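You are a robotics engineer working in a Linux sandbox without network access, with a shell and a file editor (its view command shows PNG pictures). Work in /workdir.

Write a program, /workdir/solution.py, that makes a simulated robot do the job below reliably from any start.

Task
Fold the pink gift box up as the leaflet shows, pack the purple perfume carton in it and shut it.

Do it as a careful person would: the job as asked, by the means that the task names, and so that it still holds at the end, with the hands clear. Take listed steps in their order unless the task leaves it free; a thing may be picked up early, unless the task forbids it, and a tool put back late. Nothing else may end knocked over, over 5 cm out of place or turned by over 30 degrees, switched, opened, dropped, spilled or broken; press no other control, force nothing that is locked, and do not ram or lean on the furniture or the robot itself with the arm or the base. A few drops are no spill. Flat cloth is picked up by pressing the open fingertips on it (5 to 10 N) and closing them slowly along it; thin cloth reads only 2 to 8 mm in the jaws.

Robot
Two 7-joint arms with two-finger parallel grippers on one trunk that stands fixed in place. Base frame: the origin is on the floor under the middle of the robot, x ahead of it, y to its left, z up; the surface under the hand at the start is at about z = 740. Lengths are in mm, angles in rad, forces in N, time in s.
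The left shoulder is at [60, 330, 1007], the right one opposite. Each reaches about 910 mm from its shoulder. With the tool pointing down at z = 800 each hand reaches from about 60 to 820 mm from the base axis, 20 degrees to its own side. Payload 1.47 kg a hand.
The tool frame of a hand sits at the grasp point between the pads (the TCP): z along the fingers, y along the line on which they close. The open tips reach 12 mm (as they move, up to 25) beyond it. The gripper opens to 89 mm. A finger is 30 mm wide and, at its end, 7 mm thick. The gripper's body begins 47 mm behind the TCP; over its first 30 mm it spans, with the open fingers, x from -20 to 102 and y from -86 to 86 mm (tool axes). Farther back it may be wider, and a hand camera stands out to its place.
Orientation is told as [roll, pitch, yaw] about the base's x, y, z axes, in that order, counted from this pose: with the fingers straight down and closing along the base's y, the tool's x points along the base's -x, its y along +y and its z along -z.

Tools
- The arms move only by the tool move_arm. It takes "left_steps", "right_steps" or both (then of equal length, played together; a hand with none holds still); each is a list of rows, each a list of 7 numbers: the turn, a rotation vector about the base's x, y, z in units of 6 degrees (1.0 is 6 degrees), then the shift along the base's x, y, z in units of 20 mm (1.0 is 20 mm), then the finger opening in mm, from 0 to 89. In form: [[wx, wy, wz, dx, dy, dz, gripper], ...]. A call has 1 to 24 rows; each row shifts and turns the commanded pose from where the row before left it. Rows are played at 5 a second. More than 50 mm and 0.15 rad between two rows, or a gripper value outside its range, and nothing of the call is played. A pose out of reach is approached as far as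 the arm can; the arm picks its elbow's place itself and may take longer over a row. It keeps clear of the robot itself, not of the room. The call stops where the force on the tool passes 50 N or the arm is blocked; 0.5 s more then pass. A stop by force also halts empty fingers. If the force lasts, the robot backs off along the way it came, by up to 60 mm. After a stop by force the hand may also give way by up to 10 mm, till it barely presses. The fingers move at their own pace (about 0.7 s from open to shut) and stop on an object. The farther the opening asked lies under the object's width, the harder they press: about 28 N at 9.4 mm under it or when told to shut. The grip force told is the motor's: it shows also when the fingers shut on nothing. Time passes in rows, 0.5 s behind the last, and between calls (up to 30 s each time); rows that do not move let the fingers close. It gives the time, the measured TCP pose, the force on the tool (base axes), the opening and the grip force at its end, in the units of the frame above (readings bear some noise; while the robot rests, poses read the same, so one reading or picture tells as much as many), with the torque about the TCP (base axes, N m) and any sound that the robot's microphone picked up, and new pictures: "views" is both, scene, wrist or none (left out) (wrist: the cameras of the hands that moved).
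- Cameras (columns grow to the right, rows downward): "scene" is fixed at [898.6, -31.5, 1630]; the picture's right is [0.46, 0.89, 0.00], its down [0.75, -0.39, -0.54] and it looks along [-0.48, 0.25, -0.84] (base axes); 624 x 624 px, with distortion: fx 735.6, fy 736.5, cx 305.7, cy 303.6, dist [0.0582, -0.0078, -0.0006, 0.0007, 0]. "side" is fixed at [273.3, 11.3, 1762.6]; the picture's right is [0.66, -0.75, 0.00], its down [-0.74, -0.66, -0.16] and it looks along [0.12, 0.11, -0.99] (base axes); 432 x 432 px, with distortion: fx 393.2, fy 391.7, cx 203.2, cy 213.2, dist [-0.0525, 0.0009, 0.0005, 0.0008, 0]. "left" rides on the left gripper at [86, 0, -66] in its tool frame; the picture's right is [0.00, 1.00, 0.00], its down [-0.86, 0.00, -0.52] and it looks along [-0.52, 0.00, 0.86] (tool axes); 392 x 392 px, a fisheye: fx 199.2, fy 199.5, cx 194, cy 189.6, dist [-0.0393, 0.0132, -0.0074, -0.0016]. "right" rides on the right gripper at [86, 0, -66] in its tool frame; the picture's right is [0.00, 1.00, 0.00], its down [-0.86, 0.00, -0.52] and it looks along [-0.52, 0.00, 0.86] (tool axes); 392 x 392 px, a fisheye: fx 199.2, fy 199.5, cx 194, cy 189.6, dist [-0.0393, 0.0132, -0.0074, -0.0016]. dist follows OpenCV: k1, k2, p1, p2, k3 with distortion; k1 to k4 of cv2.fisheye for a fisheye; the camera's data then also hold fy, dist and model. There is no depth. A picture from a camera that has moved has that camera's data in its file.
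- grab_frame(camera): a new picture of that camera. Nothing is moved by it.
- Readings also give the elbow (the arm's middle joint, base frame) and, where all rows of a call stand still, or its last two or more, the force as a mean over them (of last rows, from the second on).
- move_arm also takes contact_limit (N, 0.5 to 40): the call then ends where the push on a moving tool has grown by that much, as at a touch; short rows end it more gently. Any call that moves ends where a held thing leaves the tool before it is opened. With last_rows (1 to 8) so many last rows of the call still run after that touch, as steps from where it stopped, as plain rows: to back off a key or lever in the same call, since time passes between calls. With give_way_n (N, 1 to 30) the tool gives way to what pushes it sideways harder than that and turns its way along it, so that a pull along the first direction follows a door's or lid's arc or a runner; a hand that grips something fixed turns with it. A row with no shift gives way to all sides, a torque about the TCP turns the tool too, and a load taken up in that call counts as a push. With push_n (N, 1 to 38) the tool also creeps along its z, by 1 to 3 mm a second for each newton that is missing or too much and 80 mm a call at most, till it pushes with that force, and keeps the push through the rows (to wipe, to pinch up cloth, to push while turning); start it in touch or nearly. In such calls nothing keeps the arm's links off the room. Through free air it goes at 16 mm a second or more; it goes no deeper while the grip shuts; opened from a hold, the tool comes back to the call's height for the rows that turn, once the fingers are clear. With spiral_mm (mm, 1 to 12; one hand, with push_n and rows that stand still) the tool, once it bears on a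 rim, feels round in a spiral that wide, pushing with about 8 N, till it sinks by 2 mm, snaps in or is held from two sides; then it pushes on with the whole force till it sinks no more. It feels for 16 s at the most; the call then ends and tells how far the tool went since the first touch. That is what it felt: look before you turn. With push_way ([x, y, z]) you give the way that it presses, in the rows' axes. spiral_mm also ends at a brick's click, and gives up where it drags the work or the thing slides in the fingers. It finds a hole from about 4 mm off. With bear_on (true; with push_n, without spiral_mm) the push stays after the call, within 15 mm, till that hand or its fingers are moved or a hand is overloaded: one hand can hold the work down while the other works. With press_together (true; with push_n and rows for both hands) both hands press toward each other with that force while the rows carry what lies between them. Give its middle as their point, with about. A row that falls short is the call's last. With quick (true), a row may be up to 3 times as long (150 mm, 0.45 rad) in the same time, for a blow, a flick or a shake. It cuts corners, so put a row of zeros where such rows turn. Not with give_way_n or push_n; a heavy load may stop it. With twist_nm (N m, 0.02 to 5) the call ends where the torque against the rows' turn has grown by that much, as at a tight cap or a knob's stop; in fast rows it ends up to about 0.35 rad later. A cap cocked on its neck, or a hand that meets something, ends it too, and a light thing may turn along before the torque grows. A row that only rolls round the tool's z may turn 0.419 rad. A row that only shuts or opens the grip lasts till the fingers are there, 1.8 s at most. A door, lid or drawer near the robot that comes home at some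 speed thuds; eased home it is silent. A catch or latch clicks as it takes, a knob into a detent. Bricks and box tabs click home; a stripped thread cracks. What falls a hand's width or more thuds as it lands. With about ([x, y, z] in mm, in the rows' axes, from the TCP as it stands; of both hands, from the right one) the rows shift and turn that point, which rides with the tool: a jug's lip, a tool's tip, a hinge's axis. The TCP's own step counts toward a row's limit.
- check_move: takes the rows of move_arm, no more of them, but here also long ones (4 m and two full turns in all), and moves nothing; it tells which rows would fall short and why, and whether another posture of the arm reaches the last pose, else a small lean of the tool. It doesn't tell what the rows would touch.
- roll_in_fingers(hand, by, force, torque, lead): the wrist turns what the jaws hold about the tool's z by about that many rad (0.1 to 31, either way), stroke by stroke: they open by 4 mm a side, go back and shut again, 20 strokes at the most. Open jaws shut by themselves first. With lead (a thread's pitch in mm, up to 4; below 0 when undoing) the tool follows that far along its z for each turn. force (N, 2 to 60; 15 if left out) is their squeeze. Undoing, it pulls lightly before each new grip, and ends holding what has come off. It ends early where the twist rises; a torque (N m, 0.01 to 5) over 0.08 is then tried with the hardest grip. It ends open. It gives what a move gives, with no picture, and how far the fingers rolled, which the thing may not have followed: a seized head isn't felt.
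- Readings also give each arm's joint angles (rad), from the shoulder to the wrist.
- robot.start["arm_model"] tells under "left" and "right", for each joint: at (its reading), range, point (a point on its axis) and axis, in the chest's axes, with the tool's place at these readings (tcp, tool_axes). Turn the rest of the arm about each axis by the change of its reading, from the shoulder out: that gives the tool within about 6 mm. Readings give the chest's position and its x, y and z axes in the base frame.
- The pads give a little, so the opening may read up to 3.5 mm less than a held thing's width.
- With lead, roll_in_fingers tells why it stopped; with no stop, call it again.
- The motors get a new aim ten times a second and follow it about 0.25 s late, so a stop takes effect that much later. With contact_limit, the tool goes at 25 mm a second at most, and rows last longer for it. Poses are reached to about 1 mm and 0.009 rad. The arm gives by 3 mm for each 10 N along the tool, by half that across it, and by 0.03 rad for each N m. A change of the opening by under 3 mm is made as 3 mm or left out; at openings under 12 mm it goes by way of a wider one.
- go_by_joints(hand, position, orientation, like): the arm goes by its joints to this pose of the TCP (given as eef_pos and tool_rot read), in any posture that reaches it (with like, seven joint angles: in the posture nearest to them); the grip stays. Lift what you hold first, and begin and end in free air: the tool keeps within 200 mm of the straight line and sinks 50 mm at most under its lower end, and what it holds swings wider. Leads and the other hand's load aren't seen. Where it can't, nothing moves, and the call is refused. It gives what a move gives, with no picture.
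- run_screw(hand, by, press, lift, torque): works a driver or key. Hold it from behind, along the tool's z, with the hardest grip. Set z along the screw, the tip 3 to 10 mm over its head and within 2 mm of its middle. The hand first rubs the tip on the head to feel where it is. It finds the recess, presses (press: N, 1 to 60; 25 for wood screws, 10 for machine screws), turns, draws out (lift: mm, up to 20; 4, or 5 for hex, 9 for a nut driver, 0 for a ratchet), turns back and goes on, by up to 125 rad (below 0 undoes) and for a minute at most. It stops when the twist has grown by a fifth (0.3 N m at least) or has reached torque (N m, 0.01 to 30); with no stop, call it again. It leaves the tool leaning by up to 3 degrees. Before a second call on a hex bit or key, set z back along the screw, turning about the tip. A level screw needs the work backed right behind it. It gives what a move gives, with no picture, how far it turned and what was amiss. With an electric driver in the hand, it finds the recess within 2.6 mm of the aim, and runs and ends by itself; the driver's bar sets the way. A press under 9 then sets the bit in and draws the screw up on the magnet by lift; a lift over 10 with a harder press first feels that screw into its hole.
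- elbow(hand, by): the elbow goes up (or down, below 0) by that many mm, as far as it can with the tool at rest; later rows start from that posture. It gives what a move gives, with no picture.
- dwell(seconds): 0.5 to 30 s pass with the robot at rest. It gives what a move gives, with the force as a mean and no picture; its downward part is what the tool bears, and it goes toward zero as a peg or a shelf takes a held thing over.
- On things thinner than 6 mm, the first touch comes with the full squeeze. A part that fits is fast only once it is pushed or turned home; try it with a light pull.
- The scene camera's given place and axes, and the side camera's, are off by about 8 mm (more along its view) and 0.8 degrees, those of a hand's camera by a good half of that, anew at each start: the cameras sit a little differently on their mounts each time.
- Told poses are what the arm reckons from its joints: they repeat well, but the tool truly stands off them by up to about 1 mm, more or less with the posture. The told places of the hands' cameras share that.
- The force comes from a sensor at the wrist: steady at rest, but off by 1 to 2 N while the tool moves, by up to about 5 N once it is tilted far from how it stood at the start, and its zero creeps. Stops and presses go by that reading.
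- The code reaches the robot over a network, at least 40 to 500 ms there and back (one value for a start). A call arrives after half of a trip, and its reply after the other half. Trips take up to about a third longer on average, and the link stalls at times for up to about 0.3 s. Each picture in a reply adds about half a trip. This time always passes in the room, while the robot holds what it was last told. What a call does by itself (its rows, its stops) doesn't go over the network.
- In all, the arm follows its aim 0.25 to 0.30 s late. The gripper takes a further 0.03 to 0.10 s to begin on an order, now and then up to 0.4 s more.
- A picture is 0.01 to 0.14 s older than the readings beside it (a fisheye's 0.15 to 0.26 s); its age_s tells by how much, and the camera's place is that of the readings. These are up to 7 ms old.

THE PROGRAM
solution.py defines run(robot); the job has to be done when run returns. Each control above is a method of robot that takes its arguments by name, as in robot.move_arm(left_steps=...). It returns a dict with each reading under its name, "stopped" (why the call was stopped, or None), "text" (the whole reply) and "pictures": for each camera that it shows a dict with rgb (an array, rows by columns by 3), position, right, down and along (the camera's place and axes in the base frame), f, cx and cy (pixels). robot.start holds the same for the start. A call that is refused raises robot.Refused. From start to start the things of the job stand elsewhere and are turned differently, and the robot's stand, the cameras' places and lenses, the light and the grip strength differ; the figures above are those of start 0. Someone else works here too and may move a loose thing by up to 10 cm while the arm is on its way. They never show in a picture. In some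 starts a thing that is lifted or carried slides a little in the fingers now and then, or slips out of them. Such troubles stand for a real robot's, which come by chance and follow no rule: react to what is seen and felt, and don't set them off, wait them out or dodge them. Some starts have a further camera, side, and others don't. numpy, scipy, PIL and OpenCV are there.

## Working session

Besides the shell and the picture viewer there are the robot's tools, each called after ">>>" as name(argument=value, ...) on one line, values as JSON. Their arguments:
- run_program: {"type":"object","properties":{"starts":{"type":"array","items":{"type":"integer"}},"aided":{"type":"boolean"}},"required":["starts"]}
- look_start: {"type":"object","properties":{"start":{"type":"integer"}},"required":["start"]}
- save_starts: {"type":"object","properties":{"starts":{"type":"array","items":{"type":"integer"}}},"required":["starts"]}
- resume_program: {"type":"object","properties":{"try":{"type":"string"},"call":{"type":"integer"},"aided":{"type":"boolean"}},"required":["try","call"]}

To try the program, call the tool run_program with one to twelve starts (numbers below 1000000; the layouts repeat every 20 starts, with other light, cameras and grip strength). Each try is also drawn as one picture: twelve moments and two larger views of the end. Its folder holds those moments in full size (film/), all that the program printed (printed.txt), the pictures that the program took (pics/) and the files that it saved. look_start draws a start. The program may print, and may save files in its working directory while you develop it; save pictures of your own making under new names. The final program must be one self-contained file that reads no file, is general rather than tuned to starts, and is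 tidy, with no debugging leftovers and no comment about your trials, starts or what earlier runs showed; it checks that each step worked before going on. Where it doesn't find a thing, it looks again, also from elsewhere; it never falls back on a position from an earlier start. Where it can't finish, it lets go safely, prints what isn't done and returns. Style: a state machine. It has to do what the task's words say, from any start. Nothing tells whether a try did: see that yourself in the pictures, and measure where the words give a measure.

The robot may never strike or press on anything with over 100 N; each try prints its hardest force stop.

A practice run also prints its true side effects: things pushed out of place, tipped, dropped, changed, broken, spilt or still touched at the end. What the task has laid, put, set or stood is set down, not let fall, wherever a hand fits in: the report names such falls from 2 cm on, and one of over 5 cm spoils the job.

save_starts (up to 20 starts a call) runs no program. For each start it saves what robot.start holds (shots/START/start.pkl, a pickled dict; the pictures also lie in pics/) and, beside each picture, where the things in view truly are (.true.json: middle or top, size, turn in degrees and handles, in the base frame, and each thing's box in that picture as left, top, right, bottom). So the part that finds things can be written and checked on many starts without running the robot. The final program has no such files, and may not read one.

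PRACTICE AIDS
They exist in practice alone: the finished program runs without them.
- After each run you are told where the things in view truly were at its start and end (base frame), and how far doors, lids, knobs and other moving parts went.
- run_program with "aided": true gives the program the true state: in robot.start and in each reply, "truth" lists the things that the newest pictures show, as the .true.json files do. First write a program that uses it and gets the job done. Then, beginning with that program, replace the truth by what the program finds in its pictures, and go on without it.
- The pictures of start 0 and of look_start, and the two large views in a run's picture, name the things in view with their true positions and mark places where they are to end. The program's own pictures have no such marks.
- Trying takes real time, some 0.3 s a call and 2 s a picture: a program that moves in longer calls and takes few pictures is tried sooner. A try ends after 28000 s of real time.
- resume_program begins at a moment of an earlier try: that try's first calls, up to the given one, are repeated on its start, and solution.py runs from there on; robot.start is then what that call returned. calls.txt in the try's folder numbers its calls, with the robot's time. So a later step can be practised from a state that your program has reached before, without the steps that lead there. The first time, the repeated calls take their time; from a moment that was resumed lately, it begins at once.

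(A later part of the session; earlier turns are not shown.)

```bash
cd /workdir; sed -n 420,860p dev/s_job.py
```

```text
        for shift in LOOKOUTS:
            for hand in HANDS:
                self.rest(hand, shift)
            views = eyes.views()
            self.box = eyes.find_blank(views, WORK)
            if self.box is not None:
                break
        else:
            raise Setback("the blank is not to be seen")
        middle = self.box.world((0, 50, 0))
        for hand in HANDS:
            s, shoulder = SIDE[hand], rig.arms[hand].shoulder
            out = (middle - shoulder) * vec(1, 1, 0)
            stand = Place(*(shoulder + out * min(1.0, 600 / np.linalg.norm(out)))[:2], -90)
            aside = Place(500, np.clip(stand.y + s * 330, -230, 520), -90)
            rig.travel(OTHER[hand], aside.pose((0, 0, 220), -Z, Y), roll_last=True)
            for camera, height in ((-Y, 180), (-s * X, 110), (Y, 180), (s * X, 110)):
                rig.travel(hand, stand.pose((0, 0, height), -Z, camera), roll_last=True)
                views += eyes.views([hand])
            rig.move(hand, rig.shifted(hand, Z * 90))
            self.rest(hand)
        box = eyes.calibrate(views, self.box)
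        if box is None:
            raise Setback("the views of the blank do not agree")
        self.box, self.calibrated = box, True

    def clear_carton(self):
        """Sets the carton aside where it lies in the way of the right hand's work."""
        self.seek_carton()
        carton = self.carton
        spread = (CARTON[0] * abs(sin(carton.yaw)) + CARTON[1] * abs(cos(carton.yaw))) / 2
        if carton.y + spread < WORK.y - 330:
            return "turn the blank"
        blank_side = self.box.world([(204.6, -50, 0), (204.6, 50, 0), (126.7, 190, 0), (82, 258, 0)])[:, 1].min()
        place = self.pick_carton()
        aside = Place(min(place.x, WORK.x), min(WORK.y - 345, blank_side - 15) - spread, place.yaw)
        self.carry_carton([over_carton(aside, GRIP_HEIGHT + 10, GRIP)])
        self.set_carton_down()
        self.withdraw("right", up=0)

    def workable(self, box):
        """Whether the arms reach all that the first folds need, with the blank at this place."""
        left = (hold_pose(box, HOLD_BACK_WALL, 6), under_tuck(box, -160, 120), under_tuck(box, -105, 6),
                behind_tuck(box, 40), behind_tuck(box, 118), lid_corner(box, 48, 60, back=20))
        right = (pad_pose(box, (30, -114, 0), -Y, X), hold_pose(box, HOLD_BASE, 6))
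        cramped = np.linalg.norm((box.origin - self.rig.arms["right"].shoulder)[:2]) < 440
        return (-125 < nearest(box.yaw, -90) < -30 and not cramped and all(map(self.rig.arms["left"].reaches, left))
                and all(map(self.rig.arms["right"].reaches, right)))

    def turn_blank(self):
        """Slides and turns the flat blank under two fingertips until both arms can work on it."""
        rig, box = self.rig, self.box
        if self.folds["back"] > 6 or self.workable(box):
            return "crease the back wall"
        yaw = nearest(box.yaw, -90)
        goal_yaw = np.clip(yaw, -85, -68)
        outline = vec((204.6, 50, 0), (204.6, -50, 0), (82, 258, 0), (-82, 258, 0), (-204.6, 50, 0))
        growth = (outline @ turn(Z, goal_yaw)[0]).max() - (outline @ box.axes[0]).max()
        goal_x = max(box.x - max(growth, 0) - 30, WORK.x - 90)
        shift = 1.2 * vec(goal_x - box.x, np.clip(WORK.y - box.y, -40, 40), 0)
        spin = np.clip(2 * (goal_yaw - yaw), -100, 100)          # the card follows about half of the hand's turn
        azimuth = nearest(yaw + 90 + spin / 2, -100, 180) - spin / 2

        def pose(part, height, sway=0):
            at = box.origin + shift * part + Y * sway
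            return Place(at[0], at[1], azimuth + spin * part).pose((0, 0, height), -Z, X, 89, floor=-10)

        rig.travel("left", pose(0, 90))
        rig.move("left", pose(0, 7), settle=1)
        rig.push("left", 12, -Z, rows=6)
        legs = max(1, int(np.ceil(abs(spin) / 9)))
        for first in range(1, legs + 1, 4):                      # swaying keeps the card sliding, so it turns easily
            height = rig.tip("left")[2] - TABLE
            way = [pose(leg / legs, height, 0 if leg == legs else -20 * (-1) ** leg)
                   for leg in range(first, min(first + 4, legs + 1))]
            rig.move("left", way, mm=8, push_n=12)
        self.withdraw("left", back=90)
        self.box = Place(box.x + shift[0] / 1.2, box.y + shift[1] / 1.2, yaw + 0.45 * spin)

    def crease_back(self):
        """Holds the back wall down and lifts the front edge, which sets a slight fold between them."""
        if self.folds["back"] > 6:
            return "raise the lid"
        self.hold("left", HOLD_BACK_WALL)
        self.expect({"back": 11, "base": 0})
        self.peel("right", (30, -HALF_WIDTH - WALL), -Y, X, 2 * HALF_WIDTH + WALL, 13,
                  ((1.5, 4, 10), (15, 5, 10), (30, 5, 10), (44, 5, 10)))
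        height = self.rig.tip("right")[2] - TABLE
        self.rig.move("right", self.by("right", (0, -60, -0.4 * height)), mm=10)
        self.rig.move("right", self.by("right", (0, -20, 80)))
        self.withdraw("left")

    def raise_lid(self):
        """Holds the base, slips a finger under the tuck flap and swings lid and back wall up and over."""
        rig = self.rig
        if self.folds["back"] > 35:
            return "move to the work place"
        if self.folds["back"] < 5:
            return "crease the back wall"
        self.hold("right", HOLD_BASE)
        box = self.box
        self.expect({"back": 51, "base": 0})
        rig.travel("left", under_tuck(box, -160, 120))
        rig.move("left", under_tuck(box, -112, 15), settle=1)
        rig.move("left", [under_tuck(box, -105, 6), under_tuck(box, -72, 6), behind_tuck(box, 13)], mm=10)
        rig.move("left", [behind_tuck(box, angle) for angle in steps(13, 118, 18)], settle=2)
        rig.move("left", [behind_tuck(box, angle) for angle in steps(118, 40, 8)])
        rig.move("left", self.by("left", (-90, 0, 30)))
        self.withdraw("right")

    def move_blank(self):
        """Takes the blank by its lid to the place where both hands reach all of it."""
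        start = self.box
        if start.near(WORK, 15, 5):
            return "fold the back wall"
        angle = self.pinch_lid()
        steep, rest = max(angle, 72), max(angle, 62)
        self.expect({"back": rest})
        self.swing_lid(angle, steep)
        yaw = nearest(start.yaw, WORK.yaw)
        stations = [(start.x, start.y, yaw), *steps((start.x, start.y, yaw), (start.x, WORK.y, WORK.yaw), 6),
                    (WORK.x, WORK.y, WORK.yaw)]
        way = [lid_corner(Place(*station, lift=4), steep) for station in stations]
        self.box = WORK
        self.rig.move("left", way + [lid_corner(WORK, steep)], mm=12, rad=0.06, carrying=True)
        if angle < 58:                                           # the lid has to stand steeper to stay within reach
            self.swing_lid(steep, 130, loaded=True)
            steep = 130
        self.swing_lid(steep, rest)
        self.release_lid(rest)

    def fold_back_wall(self):
        """Folds the back wall nearly flat onto the base, so that it springs back to upright."""
        rig = self.rig
        if self.folds["back"] > 80:
            return "fold the front wall"
        if not self.box.near(WORK, 30, 10):
            return "move to the work place"
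        box = self.box
        angle = self.pinch_lid()
        self.expect({"back": 90, "left back ear": -30, "right back ear": -30})
        self.swing_lid(angle, 140, loaded=True)
        rig.travel("right", box.pose((50, 50, 130), lean(5, 12), X))
        rig.move("right", on_back_wall(box, 137, gap=10))
        rig.move("right", [on_back_wall(box, angle) for angle in (137, 142, 146)], loaded=True)
        self.swing_lid(140, 152, loaded=True)
        rig.move("right", [on_back_wall(box, angle) for angle in (150, 154, 158)], settle=1, loaded=True)
        rig.press_down("right", 28, slant=0.2, rows=16, drift=box.axes @ vec(0, -7, 0))
        rig.move("right", [self.by("right", (0, 15, 45)), self.by("right", (60, 50, 140))], mm=15)
        rig.move("right", box.pose((260, 0, 220), -Z, X))
        self.swing_lid(152, 90)
        self.release_lid(90)

    def fold_front_wall(self):
        """Tips the box back to get a finger under the front wall, then folds that wall nearly flat."""
        rig = self.rig
        if self.folds["front"] > 72:
            return "fold the right ears"
        if not self.box.near(WORK, 35, 12):
            return "move to the work place"
        box = self.box

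        def at_front_edge(y, z):
            return box.pose((40, y, z), lean(y=-52), X)

        if self.folds["front"] < 20:
            angle = self.pinch_lid()
            rig.travel("right", at_front_edge(-150, 40))
            self.swing_lid(angle, angle - 30)
            rig.move("right", at_front_edge(-125, 9), settle=1)
            rig.move("right", at_front_edge(-83, 6.5), mm=10)
            self.swing_lid(angle - 30, angle - 12)
            self.release_lid(angle - 12)
            rig.move("left", self.by("left", (-30, -100, 20), opening=0))
            self.box = Place(*box.world((0, 8, 0))[:2], box.yaw)
            self.expect({"front": 20, "base": 2})
            self.rest("left")
            self.look(["left"])
            if self.folds["front"] + 3 * self.folds["base"] < 10:
                raise Setback("the finger is not under the front wall")
        box = self.box
        rig.travel("left", hold_pose(box, HOLD_FROM_LEFT, 0, (-44, -39, 150)))
        rig.move("left", hold_pose(box, HOLD_FROM_LEFT, 0, (0, -14, 38)), settle=1)
        rig.move("left", hold_pose(box, HOLD_FROM_LEFT, CARD + 1), mm=4, settle=1)
        rig.press_down("left", HOLD_FROM_LEFT.force, bear_on=True)
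        if rig.tip("right")[2] > TABLE + 50:
            rig.travel("right", at_front_edge(-150, 40))
            rig.move("right", at_front_edge(-125, 9))
        self.expect({"front": 92, "base": 0, "left front ear": -40, "right front ear": -40})
        rig.move("right", [on_front_wall(box, angle) for angle in steps(35, 156, 20)], settle=1, loaded=True)
        rig.press_down("right", 28, slant=0.2, rows=16, drift=box.axes @ vec(0, 6, 0))
        way = [on_front_wall(box, angle) for angle in steps(156, 70, 5)]
        rig.move("right", way + [box.pose((60, -150, 100), lean(y=-40), X)])
        self.withdraw("left")

    def fold_ears(self, hand, following):
        """Sweeps each ear in until it lies against its wall, from where it springs back to square."""
        rig, s = self.rig, SIDE[hand]
        ears = [(end, name) for end, name in ((1, f"{hand} back ear"), (-1, f"{hand} front ear"))
                if self.folds[name] < 65]
        if not ears:
            return following
        self.hold(OTHER[hand], Hold((-s * 12, -3), lean(x=-s * 15), -Y, 22))
        box = self.box
        for end, name in ears:
            first = -60 if self.folds[name] < 20 else -10
            self.expect({name: 85})
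            rig.travel(hand, on_ear(box, s, end, first, 10, (s * 110, end * 10, 70)))
            rig.move(hand, [on_ear(box, s, end, first, 10, (s * 10, end * 15, 50)), on_ear(box, s, end, first, 10)],
                     mm=25)
            rig.move(hand, [on_ear(box, s, end, angle) for angle in steps(first, 168, 17)], settle=2)
            way = [on_ear(box, s, end, angle) for angle in (140, 120, 100, 80)]
            rig.move(hand, way + [on_ear(box, s, end, 80, 0, (s * 60, 0, 55))])
        self.withdraw(OTHER[hand])

    def fold_side(self, hand, following):
        """Raises a side wall, and rolls its inner wall over the ears until the tabs sit in their slots."""
        s = SIDE[hand]
        wall, top, inner = (f"{hand} {part}" for part in ("wall", "top", "inner"))
        if hand in self.locked and self.folds[wall] > 80 and self.folds[top] + self.folds[inner] > 150:
            return following
        self.hold(OTHER[hand], Hold((-s * 42, -3), lean(x=-s * 22), -s * X, 22))
        if self.folds[wall] < 25:
            if not self.locked:
                self.seat_ears(hand)
            for _ in range(3):
                if self.folds[inner] > 14:
                    break
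                self.expect({inner: 25})
                self.peel(hand, (s * 204.6, 0), X * s, Y, 55, 7, ((6, 4, 7), (20, 4, 8), (40, 5, 9), (60, 5, 9)))
                self.rig.move(hand, [self.by(hand, (s * 20, 0, 2)), self.by(hand, (s * 50, 0, -2))], mm=12)
                self.rig.move(hand, self.by(hand, (0, 0, 70)))
                self.rest(hand)
                self.confirm(hand)
            if self.folds[inner] <= 14:
                raise Setback("the inner wall's edge does not come up")
            self.expect({wall: 40, inner: 24})
            self.raise_side(hand)
            self.rest(hand)
            self.confirm(hand)
            if self.folds[wall] < 25:
                raise Setback("the side wall has not stayed up")
        self.expect({wall: 90, top: 93, inner: 87})
        self.roll_in(hand)

    def seat_ears(self, hand):
        """Presses both ears down and draws them together, which brings the long walls upright."""
        rig, s = self.rig, SIDE[hand]

        def pose(height, opening):
            return self.box.pose((s * 92, 0, height), lean(x=s * 10), X * s, opening)

        rig.travel(hand, pose(110, 80))
        rig.move(hand, pose(64, 80), settle=1)
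        rig.move(hand, pose(51, 80), mm=4, settle=2, loaded=True)
        rig.move(hand, [pose(*step) for step in np.linspace((51, 76), (47.5, 52), 7)], settle=2, loaded=True)
        rig.move(hand, [pose(70, 52), pose(120, 52)], mm=15)

    def raise_side(self, hand):
        """Scoops up the inner wall and leads it in a loose grip, so that the outer wall folds at its foot."""
        rig, box, s = self.rig, self.box, SIDE[hand]
        rig.travel(hand, scoop_pose(box, s, 260, 110, 50, 42))
        rig.move(hand, scoop_pose(box, s, 222, 25, 50, 42), settle=2)
        rig.move(hand, [scoop_pose(box, s, x, 6, 50, 42) for x in (212, 188)], mm=8)
        rig.move(hand, round_inner_wall(box, s, 10, 52, 42, below=1.5), mm=6)
        rig.move(hand, [round_inner_wall(box, s, 10, 52, opening, below=min(4, 1.5 + (42 - opening) / 12))
                        for opening in (34, 26, 18, 12, 8)], settle=2)
        rig.move(hand, [round_inner_wall(box, s, wall, np.interp(wall, (10, 50, 96), (52, 70, 88)),
                                         radius=np.interp(wall, (10, 96), (24, 29)))
                        for wall in steps(10, 96, 17)], settle=2, loaded=True)
        rig.move(hand, [round_inner_wall(box, s, wall, slope, radius=30) for wall, slope in steps((96, 88), (50, 76), 6)])
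        rig.move(hand, round_inner_wall(box, s, 50, 76, 30, radius=30, below=15), settle=2)
        rig.move(hand, [round_inner_wall(box, s, 50, 76, 30, radius=75, below=15), scoop_pose(box, s, 250, 130, 90, 30)])

    def roll_in(self, hand):
        rig, s = self.rig, SIDE[hand]

        def fork(*pose):
            return fork_pose(self.box, s, *pose)

        # Shut fingers push the wall upright and wipe over it, close to the crease, so that its top folds first.
        rig.travel(hand, fork(240, 130))
        rig.move(hand, [fork(185, 100, 0, 8), fork(175, 55, 0, 10)], settle=1)
        rig.move(hand, [fork(152, 55, 0, 10), fork(128, 66, 0, 8), fork(108, 70, 0, 4)], mm=8)
        wipe = ((95, 70.6), (89, 67.7), (85.5, 64.4), (79, 61.6), (72, 57.8), (71, 53.7), (71, 48.7), (71.7, 43))
        rig.move(hand, [fork(x, z) for x, z in wipe], mm=2.5, settle=1, loaded=True)
        rig.move(hand, [fork(72, 52), fork(76, 64)], mm=5, settle=1)

        # The outer finger keeps the wall upright, while the inner one takes the inner wall down.
        rig.move(hand, [fork(77, 64, opening) for opening in (15, 30, 45, 60)], settle=2)
        rig.move(hand, fork(77, 64, 60, 25), settle=1)
        stations = ((77, 64, 60, 25), (62, 63, 37, 25), (56, 42, 41, 10), (56, 25, 41, 0), (64, 13, 32, 0))
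        for start, end in zip(stations, stations[1:]):
            rig.move(hand, [fork(*step) for step in steps(start, end, 6)], settle=2, loaded=True)

        # With the box free to settle between the fingers, a pinch low down brings the tabs over their slots.
        self.withdraw(OTHER[hand])
        self.rest(OTHER[hand])
        clicks = rig.clicks
        for opening in (24, 15, 0):
            rig.move(hand, fork(min(96 - opening, 89.75 - opening / 2), 10, opening), settle=4, loaded=True)
        if rig.width[hand] > 10.8:
            rig.move(hand, [fork(89.75 - opening / 2 - opening / 8, 12, opening) for opening in (30, 50, 70)], settle=3)
            raise Setback("the inner wall does not go home")
        rig.move(hand, fork(74.75, 10, 30), settle=3)
        rig.move(hand, fork(74.75, 75, 30))

        # A press on the wall's top drives the tabs in.
        rig.move(hand, fork(88, 75), settle=2)
        rig.move(hand, fork(88, 62), settle=1)
        for force in (10, 20, 28):
            rig.press_down(hand, force, slant=0.25)
        if rig.clicks > clicks or self.box.local(rig.tip(hand))[2] < 57.5:
            self.locked.add(hand)
        self.withdraw(hand, back=80)

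    def fold_wing(self, hand, following):
        """Sweeps a lid wing in until it lies against the lid, from where it springs back to square."""
        rig, s, name = self.rig, SIDE[hand], f"{hand} wing"
        if self.folds[name] > 78:
            return following
        self.clamp(OTHER[hand])
        box, lid = self.box, self.lid_angle()
        self.expect({name: 95, "lid": self.folds["lid"]})
        rig.travel(hand, on_wing(box, s, 0, lid, 10, (s * 85, 0, 50)))
        rig.move(hand, [on_wing(box, s, 0, lid, 10, (s * 45, 0, 0)), on_wing(box, s, 0, lid, 10)], mm=25)
        stations = ((0, lid), (30, lid), (90, lid), (150, lid - 5), (180, lid - 12), (180, min(lid - 22, -26)))
        way = [on_wing(box, s, *step) for a, b in zip(stations, stations[1:]) for step in steps(a, b, 6)]
        rig.move(hand, way, settle=2, loaded=True)
        eased = (lid + stations[-1][1]) / 2
        way = [on_wing(box, s, angle, eased) for angle in (160, 140, 120, 100, 80, 60)]
        rig.move(hand, [on_wing(box, s, 180, eased - 5), *way, on_wing(box, s, 60, eased, 50)])
        rig.move(hand, self.by(hand, (s * 60, -30, 60)))
        self.unclamp(OTHER[hand])

    def lid_angle(self):
        """The lid's angle from upright toward shut."""
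        return self.folds["back"] - 90 + self.folds["lid"]

    def fold_tuck(self):
        """Pinches the tuck flap and folds it; the lid is bent back with it, which opens the way for the carton."""
        rig = self.rig
        if self.folds["tuck"] > 30 and self.lid_angle() < -15:
            return "pack the carton"
        self.clamp("right")
        box, lid, tuck = self.box, self.lid_angle(), self.folds["tuck"]
        self.expect({"lid": -29, "tuck": 46})
        rig.travel("left", round_tuck(box, lid, tuck, 60, radius=75))
        rig.move("left", round_tuck(box, lid, tuck, 60, radius=16), mm=20, settle=1)
        self.pinch("left", round_tuck(box, lid, tuck))
        stations = ((lid, tuck), (-35, max(tuck, 35)), (-60, 70), (-60, 92))
        way = [round_tuck(box, *step) for a, b in zip(stations, stations[1:]) for step in steps(a, b, 7)]
        rig.move("left", way, settle=2, loaded=True)
        rig.move("left", [round_tuck(box, *step) for step in steps(stations[-1], (-29, 46), 7)], settle=1)
        rig.move("left", round_tuck(box, -29, 46, 40, radius=15), settle=3)
        rig.move("left", round_tuck(box, -29, 46, 40, radius=80))
        self.unclamp("right")

    def packed(self):
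        x, y, _ = self.box.local(self.carton.origin)
        return abs(x) < 24 and abs(y) < 24 and abs(nearest(self.carton.yaw - self.box.yaw, 0, 180)) < 20

    def pack_carton(self):
        """Carries the carton low over the table, lifts it over the side wall and sets it down on the base."""
        self.seek_carton()
        if self.packed():
            return "shut the lid"
        self.pick_carton()
        box = self.box

        def pose(x, y, height):
            return box.pose((x, y, height), -Z, -X, GRIP)

        self.carry_carton([pose(215, -30, GRIP_HEIGHT + 10)])
        self.confirm_or_set_down()
        self.carry_carton([pose(185, -30, 88), pose(0, -25, 88), pose(0, -6, 84)])
        self.carry_carton([pose(0, -6, 32)], mm=10)
        self.set_carton_down()
        self.rig.move("right", [self.by("right", (0, 0, 50)), self.by("right", (0, -30, 130))])

    def confirm_or_set_down(self):
        try:
            self.confirm("left")
        except Setback:
            self.set_carton_down()
            raise

    def shut_lid(self):
        """Brings the lid down with the tuck flap held bent, so that the flap goes in behind the front wall."""
        rig, box, lid = self.rig, self.box, self.lid_angle()
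        if lid > 84:
            return "done"
        self.expect({"lid": 90, "tuck": 88})

        def pushing(angle, pitch, opening):
            return rear_finger(box, on_lid(angle, np.interp(angle, (-20, 10, 40), (5, 22, 38))), pitch, opening)

        def push_lid(start, end):
            rig.move("left", [pushing(angle, np.interp(angle, (20, 57), (-8, -17)), 89)
                              for angle in steps(start, end, 1 + int((end - start) / 5))], settle=1)

        # While the lid stands steeply, a push on it would slide the box; the right fingers stop that.
        steep = lid < 25
        if steep:
            rig.travel("right", before_front_wall(box, (130, -25, 70)))
            rig.move("right", before_front_wall(box, (0, -14, 0)), mm=25)
            rig.move("right", before_front_wall(box), mm=4, settle=1)
        behind = on_lid(min(lid, 30), 5, off=18)
        rig.travel("left", rear_finger(box, behind + vec(0, 70), -8, 89))
        rig.move("left", rear_finger(box, behind, -8, 89), mm=20, settle=1)
        push_lid(min(lid, 30), 38)
        if steep:
            rig.move("right", [before_front_wall(box, (0, -14, 0)), before_front_wall(box, (150, -14, 110))])
        push_lid(38, 66)

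        # The right fingers back the box up, while the left ones close over the lid's edge and bend the flap in.
        rig.travel("right", behind_back_wall(box, (130, 20, 70)))
        rig.move("right", behind_back_wall(box, (0, 14, 0)), mm=25)
        rig.move("right", behind_back_wall(box), mm=4, settle=1)
        rig.move("left", [pushing(66, -17, opening) for opening in (80, 71, 61)], settle=2)
        for start, end in (((66, 40, 0), (58, 75, 2)), ((58, 75, 2), (54, 114, 4)), ((54, 114, 4), (73, 112, 4))):
            rig.move("left", [astride_edge(box, *step) for step in steps(start, end, 7)], settle=2, loaded=True)

        # The flap is behind the front wall now; the rear finger alone presses the lid home.
        rig.move("left", [pushing(72, *step) for step in steps((24, 43), (15, 70), 5)], settle=2, loaded=True)
        way = [pushing(*step, 70) for step in steps((72, 15), (86, 8), 5)]
        rig.move("left", way + [pushing(angle, 8, 70) for angle in (88, 90, 92, 93.5)], settle=2, loaded=True)
        rig.move("right", [behind_back_wall(box, (0, 14, 0)), behind_back_wall(box, (130, 20, 70))])
        self.rest("right")
        rig.move("left", [pushing(angle, 8, 70) for angle in steps(92, 50, 11)])
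        rig.move("left", self.by("left", (-30, 0, 70)))


def run(robot):
    Job(robot).run()
```

```bash
cd /workdir; cat dev/s_eyes.py
```

```text
# ---------------------------------------------------------------------------------------------- the box's shape

# A panel hangs on its parent by a crease that lies so far from the base's middle, in the direction outward.
# Its outline is that in the flat blank; span is the range in which its fold is looked for. The base's own
# "fold" is how far the box tips over its back crease.
Panel = namedtuple("Panel", "parent outward distance span outline")


def blank_panels():
    def mirrored(*half):
        return [*half, *((-x, y) for x, y in reversed(half))]

    panels = {
        "base": Panel(None, -Y, -54, (0, 18), mirrored((94.7, -55.5), (94.7, 55.5))),
        "front": Panel("base", -Y, 54, (0, 120), mirrored((90, -107.3), (90, -54))),
        "back": Panel("base", Y, 54, (0, 120), mirrored((90, 54), (90, 107))),
        "lid": Panel("back", Y, 107, (-60, 92), mirrored((82, 107), (82, 211.6))),
        "tuck": Panel("lid", Y, 211.6, (-20, 110), mirrored((78.5, 211.6), (77.2, 241), (69.5, 253.7), (60, 258.6))),
    }
    ear = ((90, 57), (135, 57), (140.2, 62.7), (140.2, 89.2), (115, 103.8), (90, 105))
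    wing = ((82, 110.5), (98, 115.5), (111.5, 128.5), (120.5, 143), (126.5, 157), (126.3, 189.5), (82, 206.3))
    for hand, s in SIDE.items():
        for name, parent, span, outline in (
                ("front ear", "front", (-60, 120), [(x, -y) for x, y in ear]),
                ("back ear", "back", (-60, 120), ear),
                ("wing", "lid", (-20, 120), wing),
                ("wall", "base", (0, 90), ((93.2, -55.5), (146.3, -55.5), (146.3, 55.5), (93.2, 55.5))),
                ("top", f"{hand} wall", (0, 94), ((146.3, -52), (153.2, -52), (153.2, 52), (146.3, 52))),
                ("inner", f"{hand} top", (0, 88), ((153.2, -51.3), (204.6, -48.5), (204.6, 48.5), (153.2, 51.3)))):
            panels[f"{hand} {name}"] = Panel(parent, X * s, outline[0][0], span, [(s * x, y) for x, y in outline])
    return panels


PANELS = blank_panels()
FLAPS = list(PANELS)
OUTLINES = np.array([[(*corner, 0) for corner in (panel.outline + panel.outline[-1:] * 8)[:8]]
                     for panel in PANELS.values()], float)


def box_shape(box, folds):
    """The corners of all panels and the panels' normals, in the base frame."""
    frames = {None: (box.axes, box.world((0, 0, HINGE)))}
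    for name in FLAPS:
        parent, outward, distance = PANELS[name][:3]
        axes, origin = frames[parent]
        fold = turn((outward[1], -outward[0], 0), folds[name])
        frames[name] = axes @ fold, origin + axes @ (outward - fold @ outward) * distance
    axes, origins = (np.array(part) for part in zip(*(frames[name] for name in FLAPS)))
    return OUTLINES @ axes.transpose(0, 2, 1) + origins[:, None], axes[:, :, 2]


def hanging_on(flaps):
    """Marks the panels that move with these flaps."""
    moving = {}
    for name, panel in PANELS.items():
        moving[name] = name in flaps or moving.get(panel.parent, False)
    return np.array(list(moving.values()))


EVERY_PANEL = hanging_on({"base"})


def edge_samples(spacing=5.0):
    """Points along all outlines, each as its panel, the corners that it lies between, and how far between."""
    samples = []
    for panel, outline in enumerate(OUTLINES):
        for corner in range(8):
            count = int(np.linalg.norm(outline[(corner + 1) % 8] - outline[corner]) / spacing)
            samples += [(panel, corner, (corner + 1) % 8, (i + 0.5) / count) for i in range(count)]
    panel, first, second, part = np.array(samples).T
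    return panel.astype(int), first.astype(int), second.astype(int), part[:, None]


EDGE_PANEL, EDGE_FROM, EDGE_TO, EDGE_PART = edge_samples()


def edge_points(corners):
    return corners[EDGE_PANEL, EDGE_FROM] * (1 - EDGE_PART) + corners[EDGE_PANEL, EDGE_TO] * EDGE_PART


# ---------------------------------------------------------------------------------------------- seeing

def hand_blocks(opening):
    """Corners of blocks that enclose a hand, in its tool frame."""
    tip, half = finger_reach(opening), opening / 2
    blocks = [[(x, s * y, z) for x in (-12, 12) for ys, z in sections for y in ys] for s in (-1, 1) for sections in (
        (((half - 1, half + 8), tip), ((half - 1, half + 14), tip - 36)),
        (((half - 1, half + 14), tip - 36), ((0, half + 45), tip - 62)),
        (((0, half + 45), tip - 62), ((0, half + 45), -60)))]
    for xs, y, zs in (((-38, 38), 54, (-50, -160)), ((-45, 45), 45, (-160, -330)), ((30, 106), 26, (-44, -130))):
        blocks.append([(x, s * y, z) for x in xs for s in (-1, 1) for z in zs])
    return np.array(blocks, float)


class View:
    """A picture of a hand camera, sorted into pink card, the carton's pale top and what the hands may hide."""

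    def __init__(self, hand, picture, rig, mount):
        self.hand = hand
        self.told = vec(*picture["position"]), np.array([picture[axis] for axis in ("right", "down", "along")]).T
        self.focus, self.centre = vec(picture["f"], picture["fy"]), vec(picture["cx"], picture["cy"])
        self.angles = np.linspace(0, 1.4, 300)
        self.radii = self.angles * np.polyval([*picture["dist"][::-1], 1], self.angles ** 2)
        self.set_mount(mount)

        red, green, blue = picture["rgb"].astype(np.float32).transpose(2, 0, 1)
        red = np.where((red > 251) & (green < 222), np.maximum(red, 1.42 * green), red)     # red burns out first
        red, green, blue = (cv2.GaussianBlur(channel, (0, 0), 0.6) + 2 for channel in (red, green, blue))
        light = (red + green + blue) / 3
        self.dye = 0.43 * red + 0.57 * blue - green              # none in wood or in grey, however they are lit
        self.pink = np.clip((self.dye / light - 0.035) / 0.08, 0, 1)
        self.known = (self.clear_of_hands(light.shape, rig) & (light > 0.13 * np.percentile(light, 85))).astype(np.float32)
        blueness = np.log(blue / red)
        wood = (self.known > 0) & (blueness < np.percentile(blueness[self.known > 0], 25))
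        blueness, tint = (value - np.median(value[wood]) for value in (blueness, self.dye / light))
        self.lavender = (np.clip((blueness - 0.4) / 0.12, 0, 1) * np.clip((blueness + 3 * tint - 0.55) / 0.12, 0, 1)
                         * np.clip(light / np.median(light[wood]) * 2 - 1.5, 0, 1))

    def set_mount(self, mount):
        """Corrects the camera's told place by a shift along its own axes and a turn about them."""
        position, axes = self.told
        self.position, self.axes = position + axes @ mount[:3], axes @ cv2.Rodrigues(np.radians(mount[3:]))[0]

    def project(self, points):
        local = (points - self.position) @ self.axes
        across = np.hypot(local[..., 0], local[..., 1]) + 1e-9
        radius = np.interp(np.arctan2(across, local[..., 2]), self.angles, self.radii)
        return local[..., :2] * (radius / across)[..., None] * self.focus + self.centre

    def rays(self, pixels):
        flat = (pixels - self.centre) / self.focus
        radius = np.linalg.norm(flat, axis=-1, keepdims=True) + 1e-9
        angle = np.interp(radius, self.radii, self.angles)
        return np.concatenate([flat / radius * np.sin(angle), np.cos(angle)], -1) @ self.axes.T

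    def clear_of_hands(self, size, rig):
        rows, columns = np.indices(size)
        clear = (np.hypot(columns - self.centre[0], rows - self.centre[1]) < 0.96 * self.focus[0]).astype(np.uint8)
        clear[rows > self.centre[1] + 0.53 * self.focus[1]] = 0                             # the hand's own body
        for hand in HANDS:
            blocks = hand_blocks(max(rig.width[hand], 0.0))[:6 if hand == self.hand else 9]
            for block in blocks @ rig.axes[hand].T + rig.position[hand]:
                points = np.concatenate([(block[:, None] * t + block * (1 - t)).reshape(-1, 3) for t in (0.25, 0.5)])
                points = points[(points - self.position) @ self.axes[:, 2] > 5]
                if len(points) > 2:
                    cv2.fillConvexPoly(clear, cv2.convexHull(self.project(points).round().astype(np.int32)), 0)
        return cv2.erode(clear, np.ones((5, 5), np.uint8)) > 0

    def read(self, image, pixels):
        flat = pixels.reshape(len(pixels), -1, 2).astype(np.float32)
        return cv2.remap(image.astype(np.float32), flat, None, cv2.INTER_LINEAR).reshape(pixels.shape[:-1])

    def faces(self, shape):
        """The corners of the panels' faces that are turned toward the camera."""
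        corners, normals = shape
        toward = np.sign(((self.position - corners[:, 0]) * normals).sum(-1, keepdims=True))
        return corners + (normals * toward * CARD / 2)[:, None]

    def depths(self, rays, shape):
        """How far each ray goes to each panel; endlessly far where it misses."""
        spokes, normals = self.faces(shape) - self.position, shape[1]
        sides = np.cross(spokes, np.roll(spokes, -1, 1))
        sides *= np.sign((sides.sum(1) * spokes.mean(1)).sum(-1))[:, None, None]
        hit = (sides.astype(np.float32) @ rays.T.astype(np.float32)).min(1) >= -1e-3
        return np.where(hit, (spokes[:, 0] * normals).sum(-1, keepdims=True) / (normals @ rays.T + 1e-9), np.inf)

    def outline(self, shape, panels):
        """The edge samples of these panels that bound the box's outline.

        Returns which they are, their points, the direction across the edge, and pixels from inside to outside.
        """
        faces = self.faces(shape)
        points = edge_points(faces)
        along = faces[EDGE_PANEL, EDGE_TO] - faces[EDGE_PANEL, EDGE_FROM]
        pixels = self.project(points)
        across = (self.project(points + along * 0.01) - pixels) @ vec((0, 1), (-1, 0))
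        across /= np.linalg.norm(across, axis=-1, keepdims=True) + 1e-9
        inward = self.project(points + (faces.mean(1)[EDGE_PANEL] - points) * 0.01) - pixels
        across *= -np.sign((across * inward).sum(-1, keepdims=True))
        probes = pixels[:, None] + across[:, None] * vec(-3.5, -1, 1, 4)[:, None]
        covered = np.isfinite(self.depths(self.rays(probes.reshape(-1, 2)), shape).min(0)).reshape(-1, 4)
        samples = np.flatnonzero(panels[EDGE_PANEL] & (covered == (True, True, False, False)).all(1))
        ranges = np.linalg.norm(points - self.position, axis=-1)
        close = np.linalg.norm(pixels[samples, None] - pixels, axis=-1) < 3
        samples = samples[~(close & (ranges < ranges[samples, None] - 20)).any(1)]     # a grey cut edge lies before it
        return samples, points[samples], across[samples], probes[samples]

    def find_edges(self, shape, panels, reach):
        """Looks for the end of the pink, within reach (pixels) of where these panels bound the box's outline.

        Returns how many edge samples should show, and for those that do: which they are, the direction across
        the edge, the edge's place in that direction, and how uncertain that is.
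        """
        samples, points, across, probes = self.outline(shape, panels)
        if not len(samples):
            return 0, samples, across, np.zeros(0), np.zeros(0)
        due, pixels = self.read(self.known, probes).min(1) > 0.5, self.project(points)
        offsets = np.arange(-reach - 4, reach + 4.1, 0.5)
        lines = pixels[:, None] + across[:, None] * offsets[:, None]
        pink, dye, known = (np.lib.stride_tricks.sliding_window_view(self.read(image, lines), 17, 1)
                            for image in (self.pink, self.dye, self.known))
        step = (pink[..., 3:8].mean(-1) - pink[..., 9:14].mean(-1)) * (known[..., 2:15].min(-1) > 0.5)
        best = (step - 0.15 * np.abs(offsets[8:-8]) / reach).argmax(1)
        step, dye = step[np.arange(len(best)), best], dye[np.arange(len(best)), best]
        inner, outer = dye[:, :4].mean(1, keepdims=True), dye[:, 13:].mean(1, keepdims=True)
        share = np.clip((dye[:, 3:14] - outer) / np.maximum(inner - outer, 1e-3), 0, 1)
        found = due & (step > 0.45) & ((inner - outer)[:, 0] > 3)
        place = (across * pixels).sum(-1) + offsets[8 + best] + (share.sum(1) - 5.5) / 2
        noise = np.hypot(0.4, 0.6 * self.focus[0] / np.linalg.norm(points - self.position, axis=-1))
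        return due.sum(), samples[found], across[found], place[found], noise[found]


# Weighted points in a thing's frame, and the image of a view in which they are looked up.
Pattern = namedtuple("Pattern", "view image points weights")


def locate(patterns, guess, span, yaws, step):
    """Tries patterns at all places within span of a guess, and returns the best place and its score (up to 1)."""
    shifts = int(span / step)
    size = shifts + int(max(np.linalg.norm(pattern.points[:, :2], axis=1).max(initial=0) for pattern in patterns) / step) + 2
    grid = np.moveaxis(np.mgrid[-size:size + 1, -size:size + 1, :1][..., 0], 0, -1) * step + guess.origin
    points, weights, layers = [], [], []
    for view, image, *pattern in patterns:
        heights = np.round(pattern[0][:, 2] / 6) * 6
        seen = {z: view.read(image * view.known, view.project(grid + Z * z)) for z in set(heights)}
        points, weights, layers = [*points, *pattern[0]], [*weights, *pattern[1]], layers + [seen[z] for z in heights]
    distance = np.hypot(*np.mgrid[-shifts:shifts + 1, -shifts:shifts + 1]) / shifts
    best, best_score = None, -np.inf
    for yaw in yaws:
        cells = np.round((points @ turn(Z, yaw).T)[:, :2] / step).astype(int) + size - shifts
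        score = sum(np.float32(weight) * layer[i:i + 2 * shifts + 1, j:j + 2 * shifts + 1]
                    for (i, j), layer, weight in zip(cells, layers, weights))
        score = score / np.abs(weights).sum() - 0.02 * distance
        i, j = np.unravel_index(score.argmax(), score.shape)
        if score[i, j] > best_score:
            best = Place(guess.x + (i - shifts) * step, guess.y + (j - shifts) * step, nearest(yaw, -90))
            best_score = score[i, j]
    return best, best_score


PRIOR = 1.0
class Eyes:
    """Finds the box and the carton in the hand cameras' pictures."""

    def __init__(self, robot, rig):
        self.robot, self.rig = robot, rig
        self.mounts = {hand: np.zeros(6) for hand in HANDS}

    def views(self, hands=HANDS):
        self.rig.read(self.robot.dwell(seconds=0.5))
        return [View(hand, self.robot.grab_frame(camera=hand)["pictures"][hand], self.rig, self.mounts[hand])
                for hand in hands]

    def place_roughly(self, views, guess, folds, panels, span, turns):
        """The place at which there is most pink just inside these panels' outline, and least just outside."""
        patterns = []
        for view in views:
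            _, points, _, probes = (part[::2] for part in view.outline(box_shape(guess, folds), panels))
            ranges = np.linalg.norm(points - view.position, axis=-1)[:, None, None]
            beside = guess.local(view.position + view.rays(probes[:, ::3]) * ranges).reshape(-1, 3)
            patterns.append(Pattern(view, 2 * view.pink - 1, beside, np.tile((1, -1), len(points))))
        return locate(patterns, guess, span, guess.yaw + np.arange(-turns, turns + 1, 3.0), 4.0)[0]

    def fit_edges(self, views, box, folds, panels, leeway, mount_leeway=np.zeros(6)):
        """Fits the box's place, and the folds and camera mounts within their leeway, to the edges in the views.

        Returns place, folds and mounts, and for each view how many edge samples should show and how many fit.
        """
        start = np.r_[box.x, box.y, box.yaw, [folds[name] for name in FLAPS], *self.mounts.values()]
        scale = np.r_[vec(1, 1, 0.4) * leeway.get("place", 10), [leeway.get(name, 0) for name in FLAPS], mount_leeway, mount_leeway]
        free = np.flatnonzero(scale)

        def unpack(state):
            return Place(*state[:3]), dict(zip(FLAPS, state[3:-12])), dict(zip(HANDS, state[-12:].reshape(2, 6)))

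        def shape_of(state):
            place, angles, mounts = unpack(state)
            for view in views:
                view.set_mount(mounts[view.hand])
            return box_shape(place, angles)

        def errors(state):
            shape = shape_of(state)
            return [((view.project(edge_points(view.faces(shape))[samples]) * across).sum(-1) - place) / noise
                    for view, (_, samples, across, place, noise) in zip(views, edges)]

        state = start
        for reach, tolerance in ((10, 10), (8, 5), (5, 3), (4, 2), (3, 1.5), (3, 1.5)):
            shape = shape_of(state)
            edges = [view.find_edges(shape, panels, reach) for view in views]
            error = np.concatenate(errors(state))
            slopes = np.array([(np.concatenate(errors(state + np.eye(len(state))[i] * scale[i] * 0.01)) - error) / 0.01
                               for i in free])
            offset, change = (state - start)[free] / scale[free], np.zeros(len(free))
            for _ in range(4):
                weights = 0.25 / (1 + ((error + change @ slopes) / tolerance) ** 2) ** 2    # neighbours err together
                change = -np.linalg.solve(slopes * weights @ slopes.T + np.eye(len(free)),
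                                          slopes * weights @ error + offset)
            state = state.copy()
            state[free] += change * scale[free]
        counts = np.array([(edge[0], (np.abs(error) < 2.5).sum()) for edge, error in zip(edges, errors(state))])
        return *unpack(state), counts

    def scan_folds(self, views, box, folds, before):
        """Tries each flap that may have moved at all its angles, from how it should stand and from how it stood."""
        moving = hanging_on(before)
        corners, normals = box_shape(box, folds)
        samples = []
        for view in views:
            toward = box.world((0, 40, 60)) - view.position
            rays = view.rays(np.indices(view.pink.shape)[::-1, ::2, ::2].transpose(1, 2, 0))
            keep = (rays @ toward > np.sqrt(max(toward @ toward - 240 ** 2, 0))) & (view.known[::2, ::2] > 0.5)
            if not moving.all():
                keep[keep] = np.isinf(view.depths(rays[keep], (corners[~moving], normals[~moving])).min(0))
            samples.append((view, rays[keep], view.pink[::2, ::2][keep]))

        def misfit(angles):
            """Pink outside the box and the want of it inside; an angle that is not the expected one counts too."""
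            corners, normals = box_shape(box, angles)
            total = sum(min(abs(angles[name] - folds[name]), 30) for name in before) * PRIOR
            for view, rays, pink in samples:
                total += np.abs(pink - np.isfinite(view.depths(rays, (corners[moving], normals[moving])).min(0))).sum()
            return total

        def descend(angles):
            for coarse in (True, True, False):
                for name in (name for name in FLAPS if name in before):
                    low, high = PANELS[name].span
                    trials = np.linspace(low, high, 19) if coarse else np.clip(angles[name] + vec(-4, -2, 2, 4), low, high)
                    angles = min([angles, *({**angles, name: angle} for angle in trials)], key=misfit)
            return angles

        self.misfit = misfit
        return min(descend(folds), descend({**folds, **before}), key=misfit)

    def find_blank(self, views, guess):
        """The flat blank's place, anywhere on the table, or None."""
        flat, panels = dict.fromkeys(FLAPS, 0.0), EVERY_PANEL
        box = self.place_roughly(views, guess, flat, panels, 320, 180)
        box, _, _, counts = self.fit_edges(views, box, flat, panels, {}, vec(4, 4, 4, 0.5, 0.5, 0.5))
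        due, fitting = counts.sum(0)
        return box if fitting > max(0.7 * due, 120) else None

    def calibrate(self, views, box):
        """Learns the cameras' mounts from many views of the flat blank; returns its place, or None."""
        box, _, mounts, counts = self.fit_edges(views, box, dict.fromkeys(FLAPS, 0.0), EVERY_PANEL, {},
                                                vec(4, 4, 4, 0.5, 0.5, 0.5))
        self.counts = counts
        if any(fitting < 0.5 * due for due, fitting in counts):
            return None
        self.mounts = mounts
        return box

    def fit_box(self, views, box, folds, before, mm):
        """The box's place and folds, or None.

        Flaps that may have moved are given with their earlier angles, and mm tells how well the place is known.
        """
        still = ~hanging_on(set(before) - {"base"})
        leeway = {name: 0.3 if name.endswith("top") else 2.0 for name in FLAPS}
        leeway.update(place=mm, base=2.0 * ("base" in before))
        rough = self.place_roughly(views, box, folds, still, 130, 42)
        if not rough.near(box, 8, 4):
            box, leeway["place"] = rough, 10.0
        box, folds, _, _ = self.fit_edges(views, box, folds, still, leeway)
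        for moved in (before, {**folds, **before}):              # if the fit is poor, any flap may have moved
            scanned = self.scan_folds(views, box, folds, moved) if moved else folds
            place, angles, _, counts = self.fit_edges(views, box, scanned, EVERY_PANEL, leeway)
            due, fitting = counts.sum(0)
            self.counts, self.last = counts, (place, angles)
            if fitting > max(0.6 * due, 40):
                return place, angles
        return None

    def find_carton(self, views):
        """The carton's place, by its pale top, or None."""
        length, width, height = CARTON
        grid = np.mgrid[-1:1:15j, -1:1:7j].reshape(2, -1).T
        top, rim = grid * vec(length - 5, width - 5) / 2, grid[np.abs(grid).max(1) == 1] * vec(length + 6, width + 6) / 2
        points = np.c_[np.vstack([top, rim]), np.full(len(top) + len(rim), height)]
        weights = np.r_[np.full(len(top), 0.5 / len(top)), np.full(len(rim), -0.5 / len(rim))]
        self.counts = []
        for view in views:
            patterns = [Pattern(view, 2 * view.lavender - 1, points, weights)]
            place, _ = locate(patterns, Place(480, -80, 0), 330, np.arange(-90, 90, 6.0), 4.0)
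            place, score = locate(patterns, place, 8, place.yaw + np.arange(-6, 7, 1.0), 1.0)
            self.counts.append((round(float(score), 2), place))
        score, place = max(self.counts, key=lambda found: found[0])
        return place if score > 0.65 else None
```

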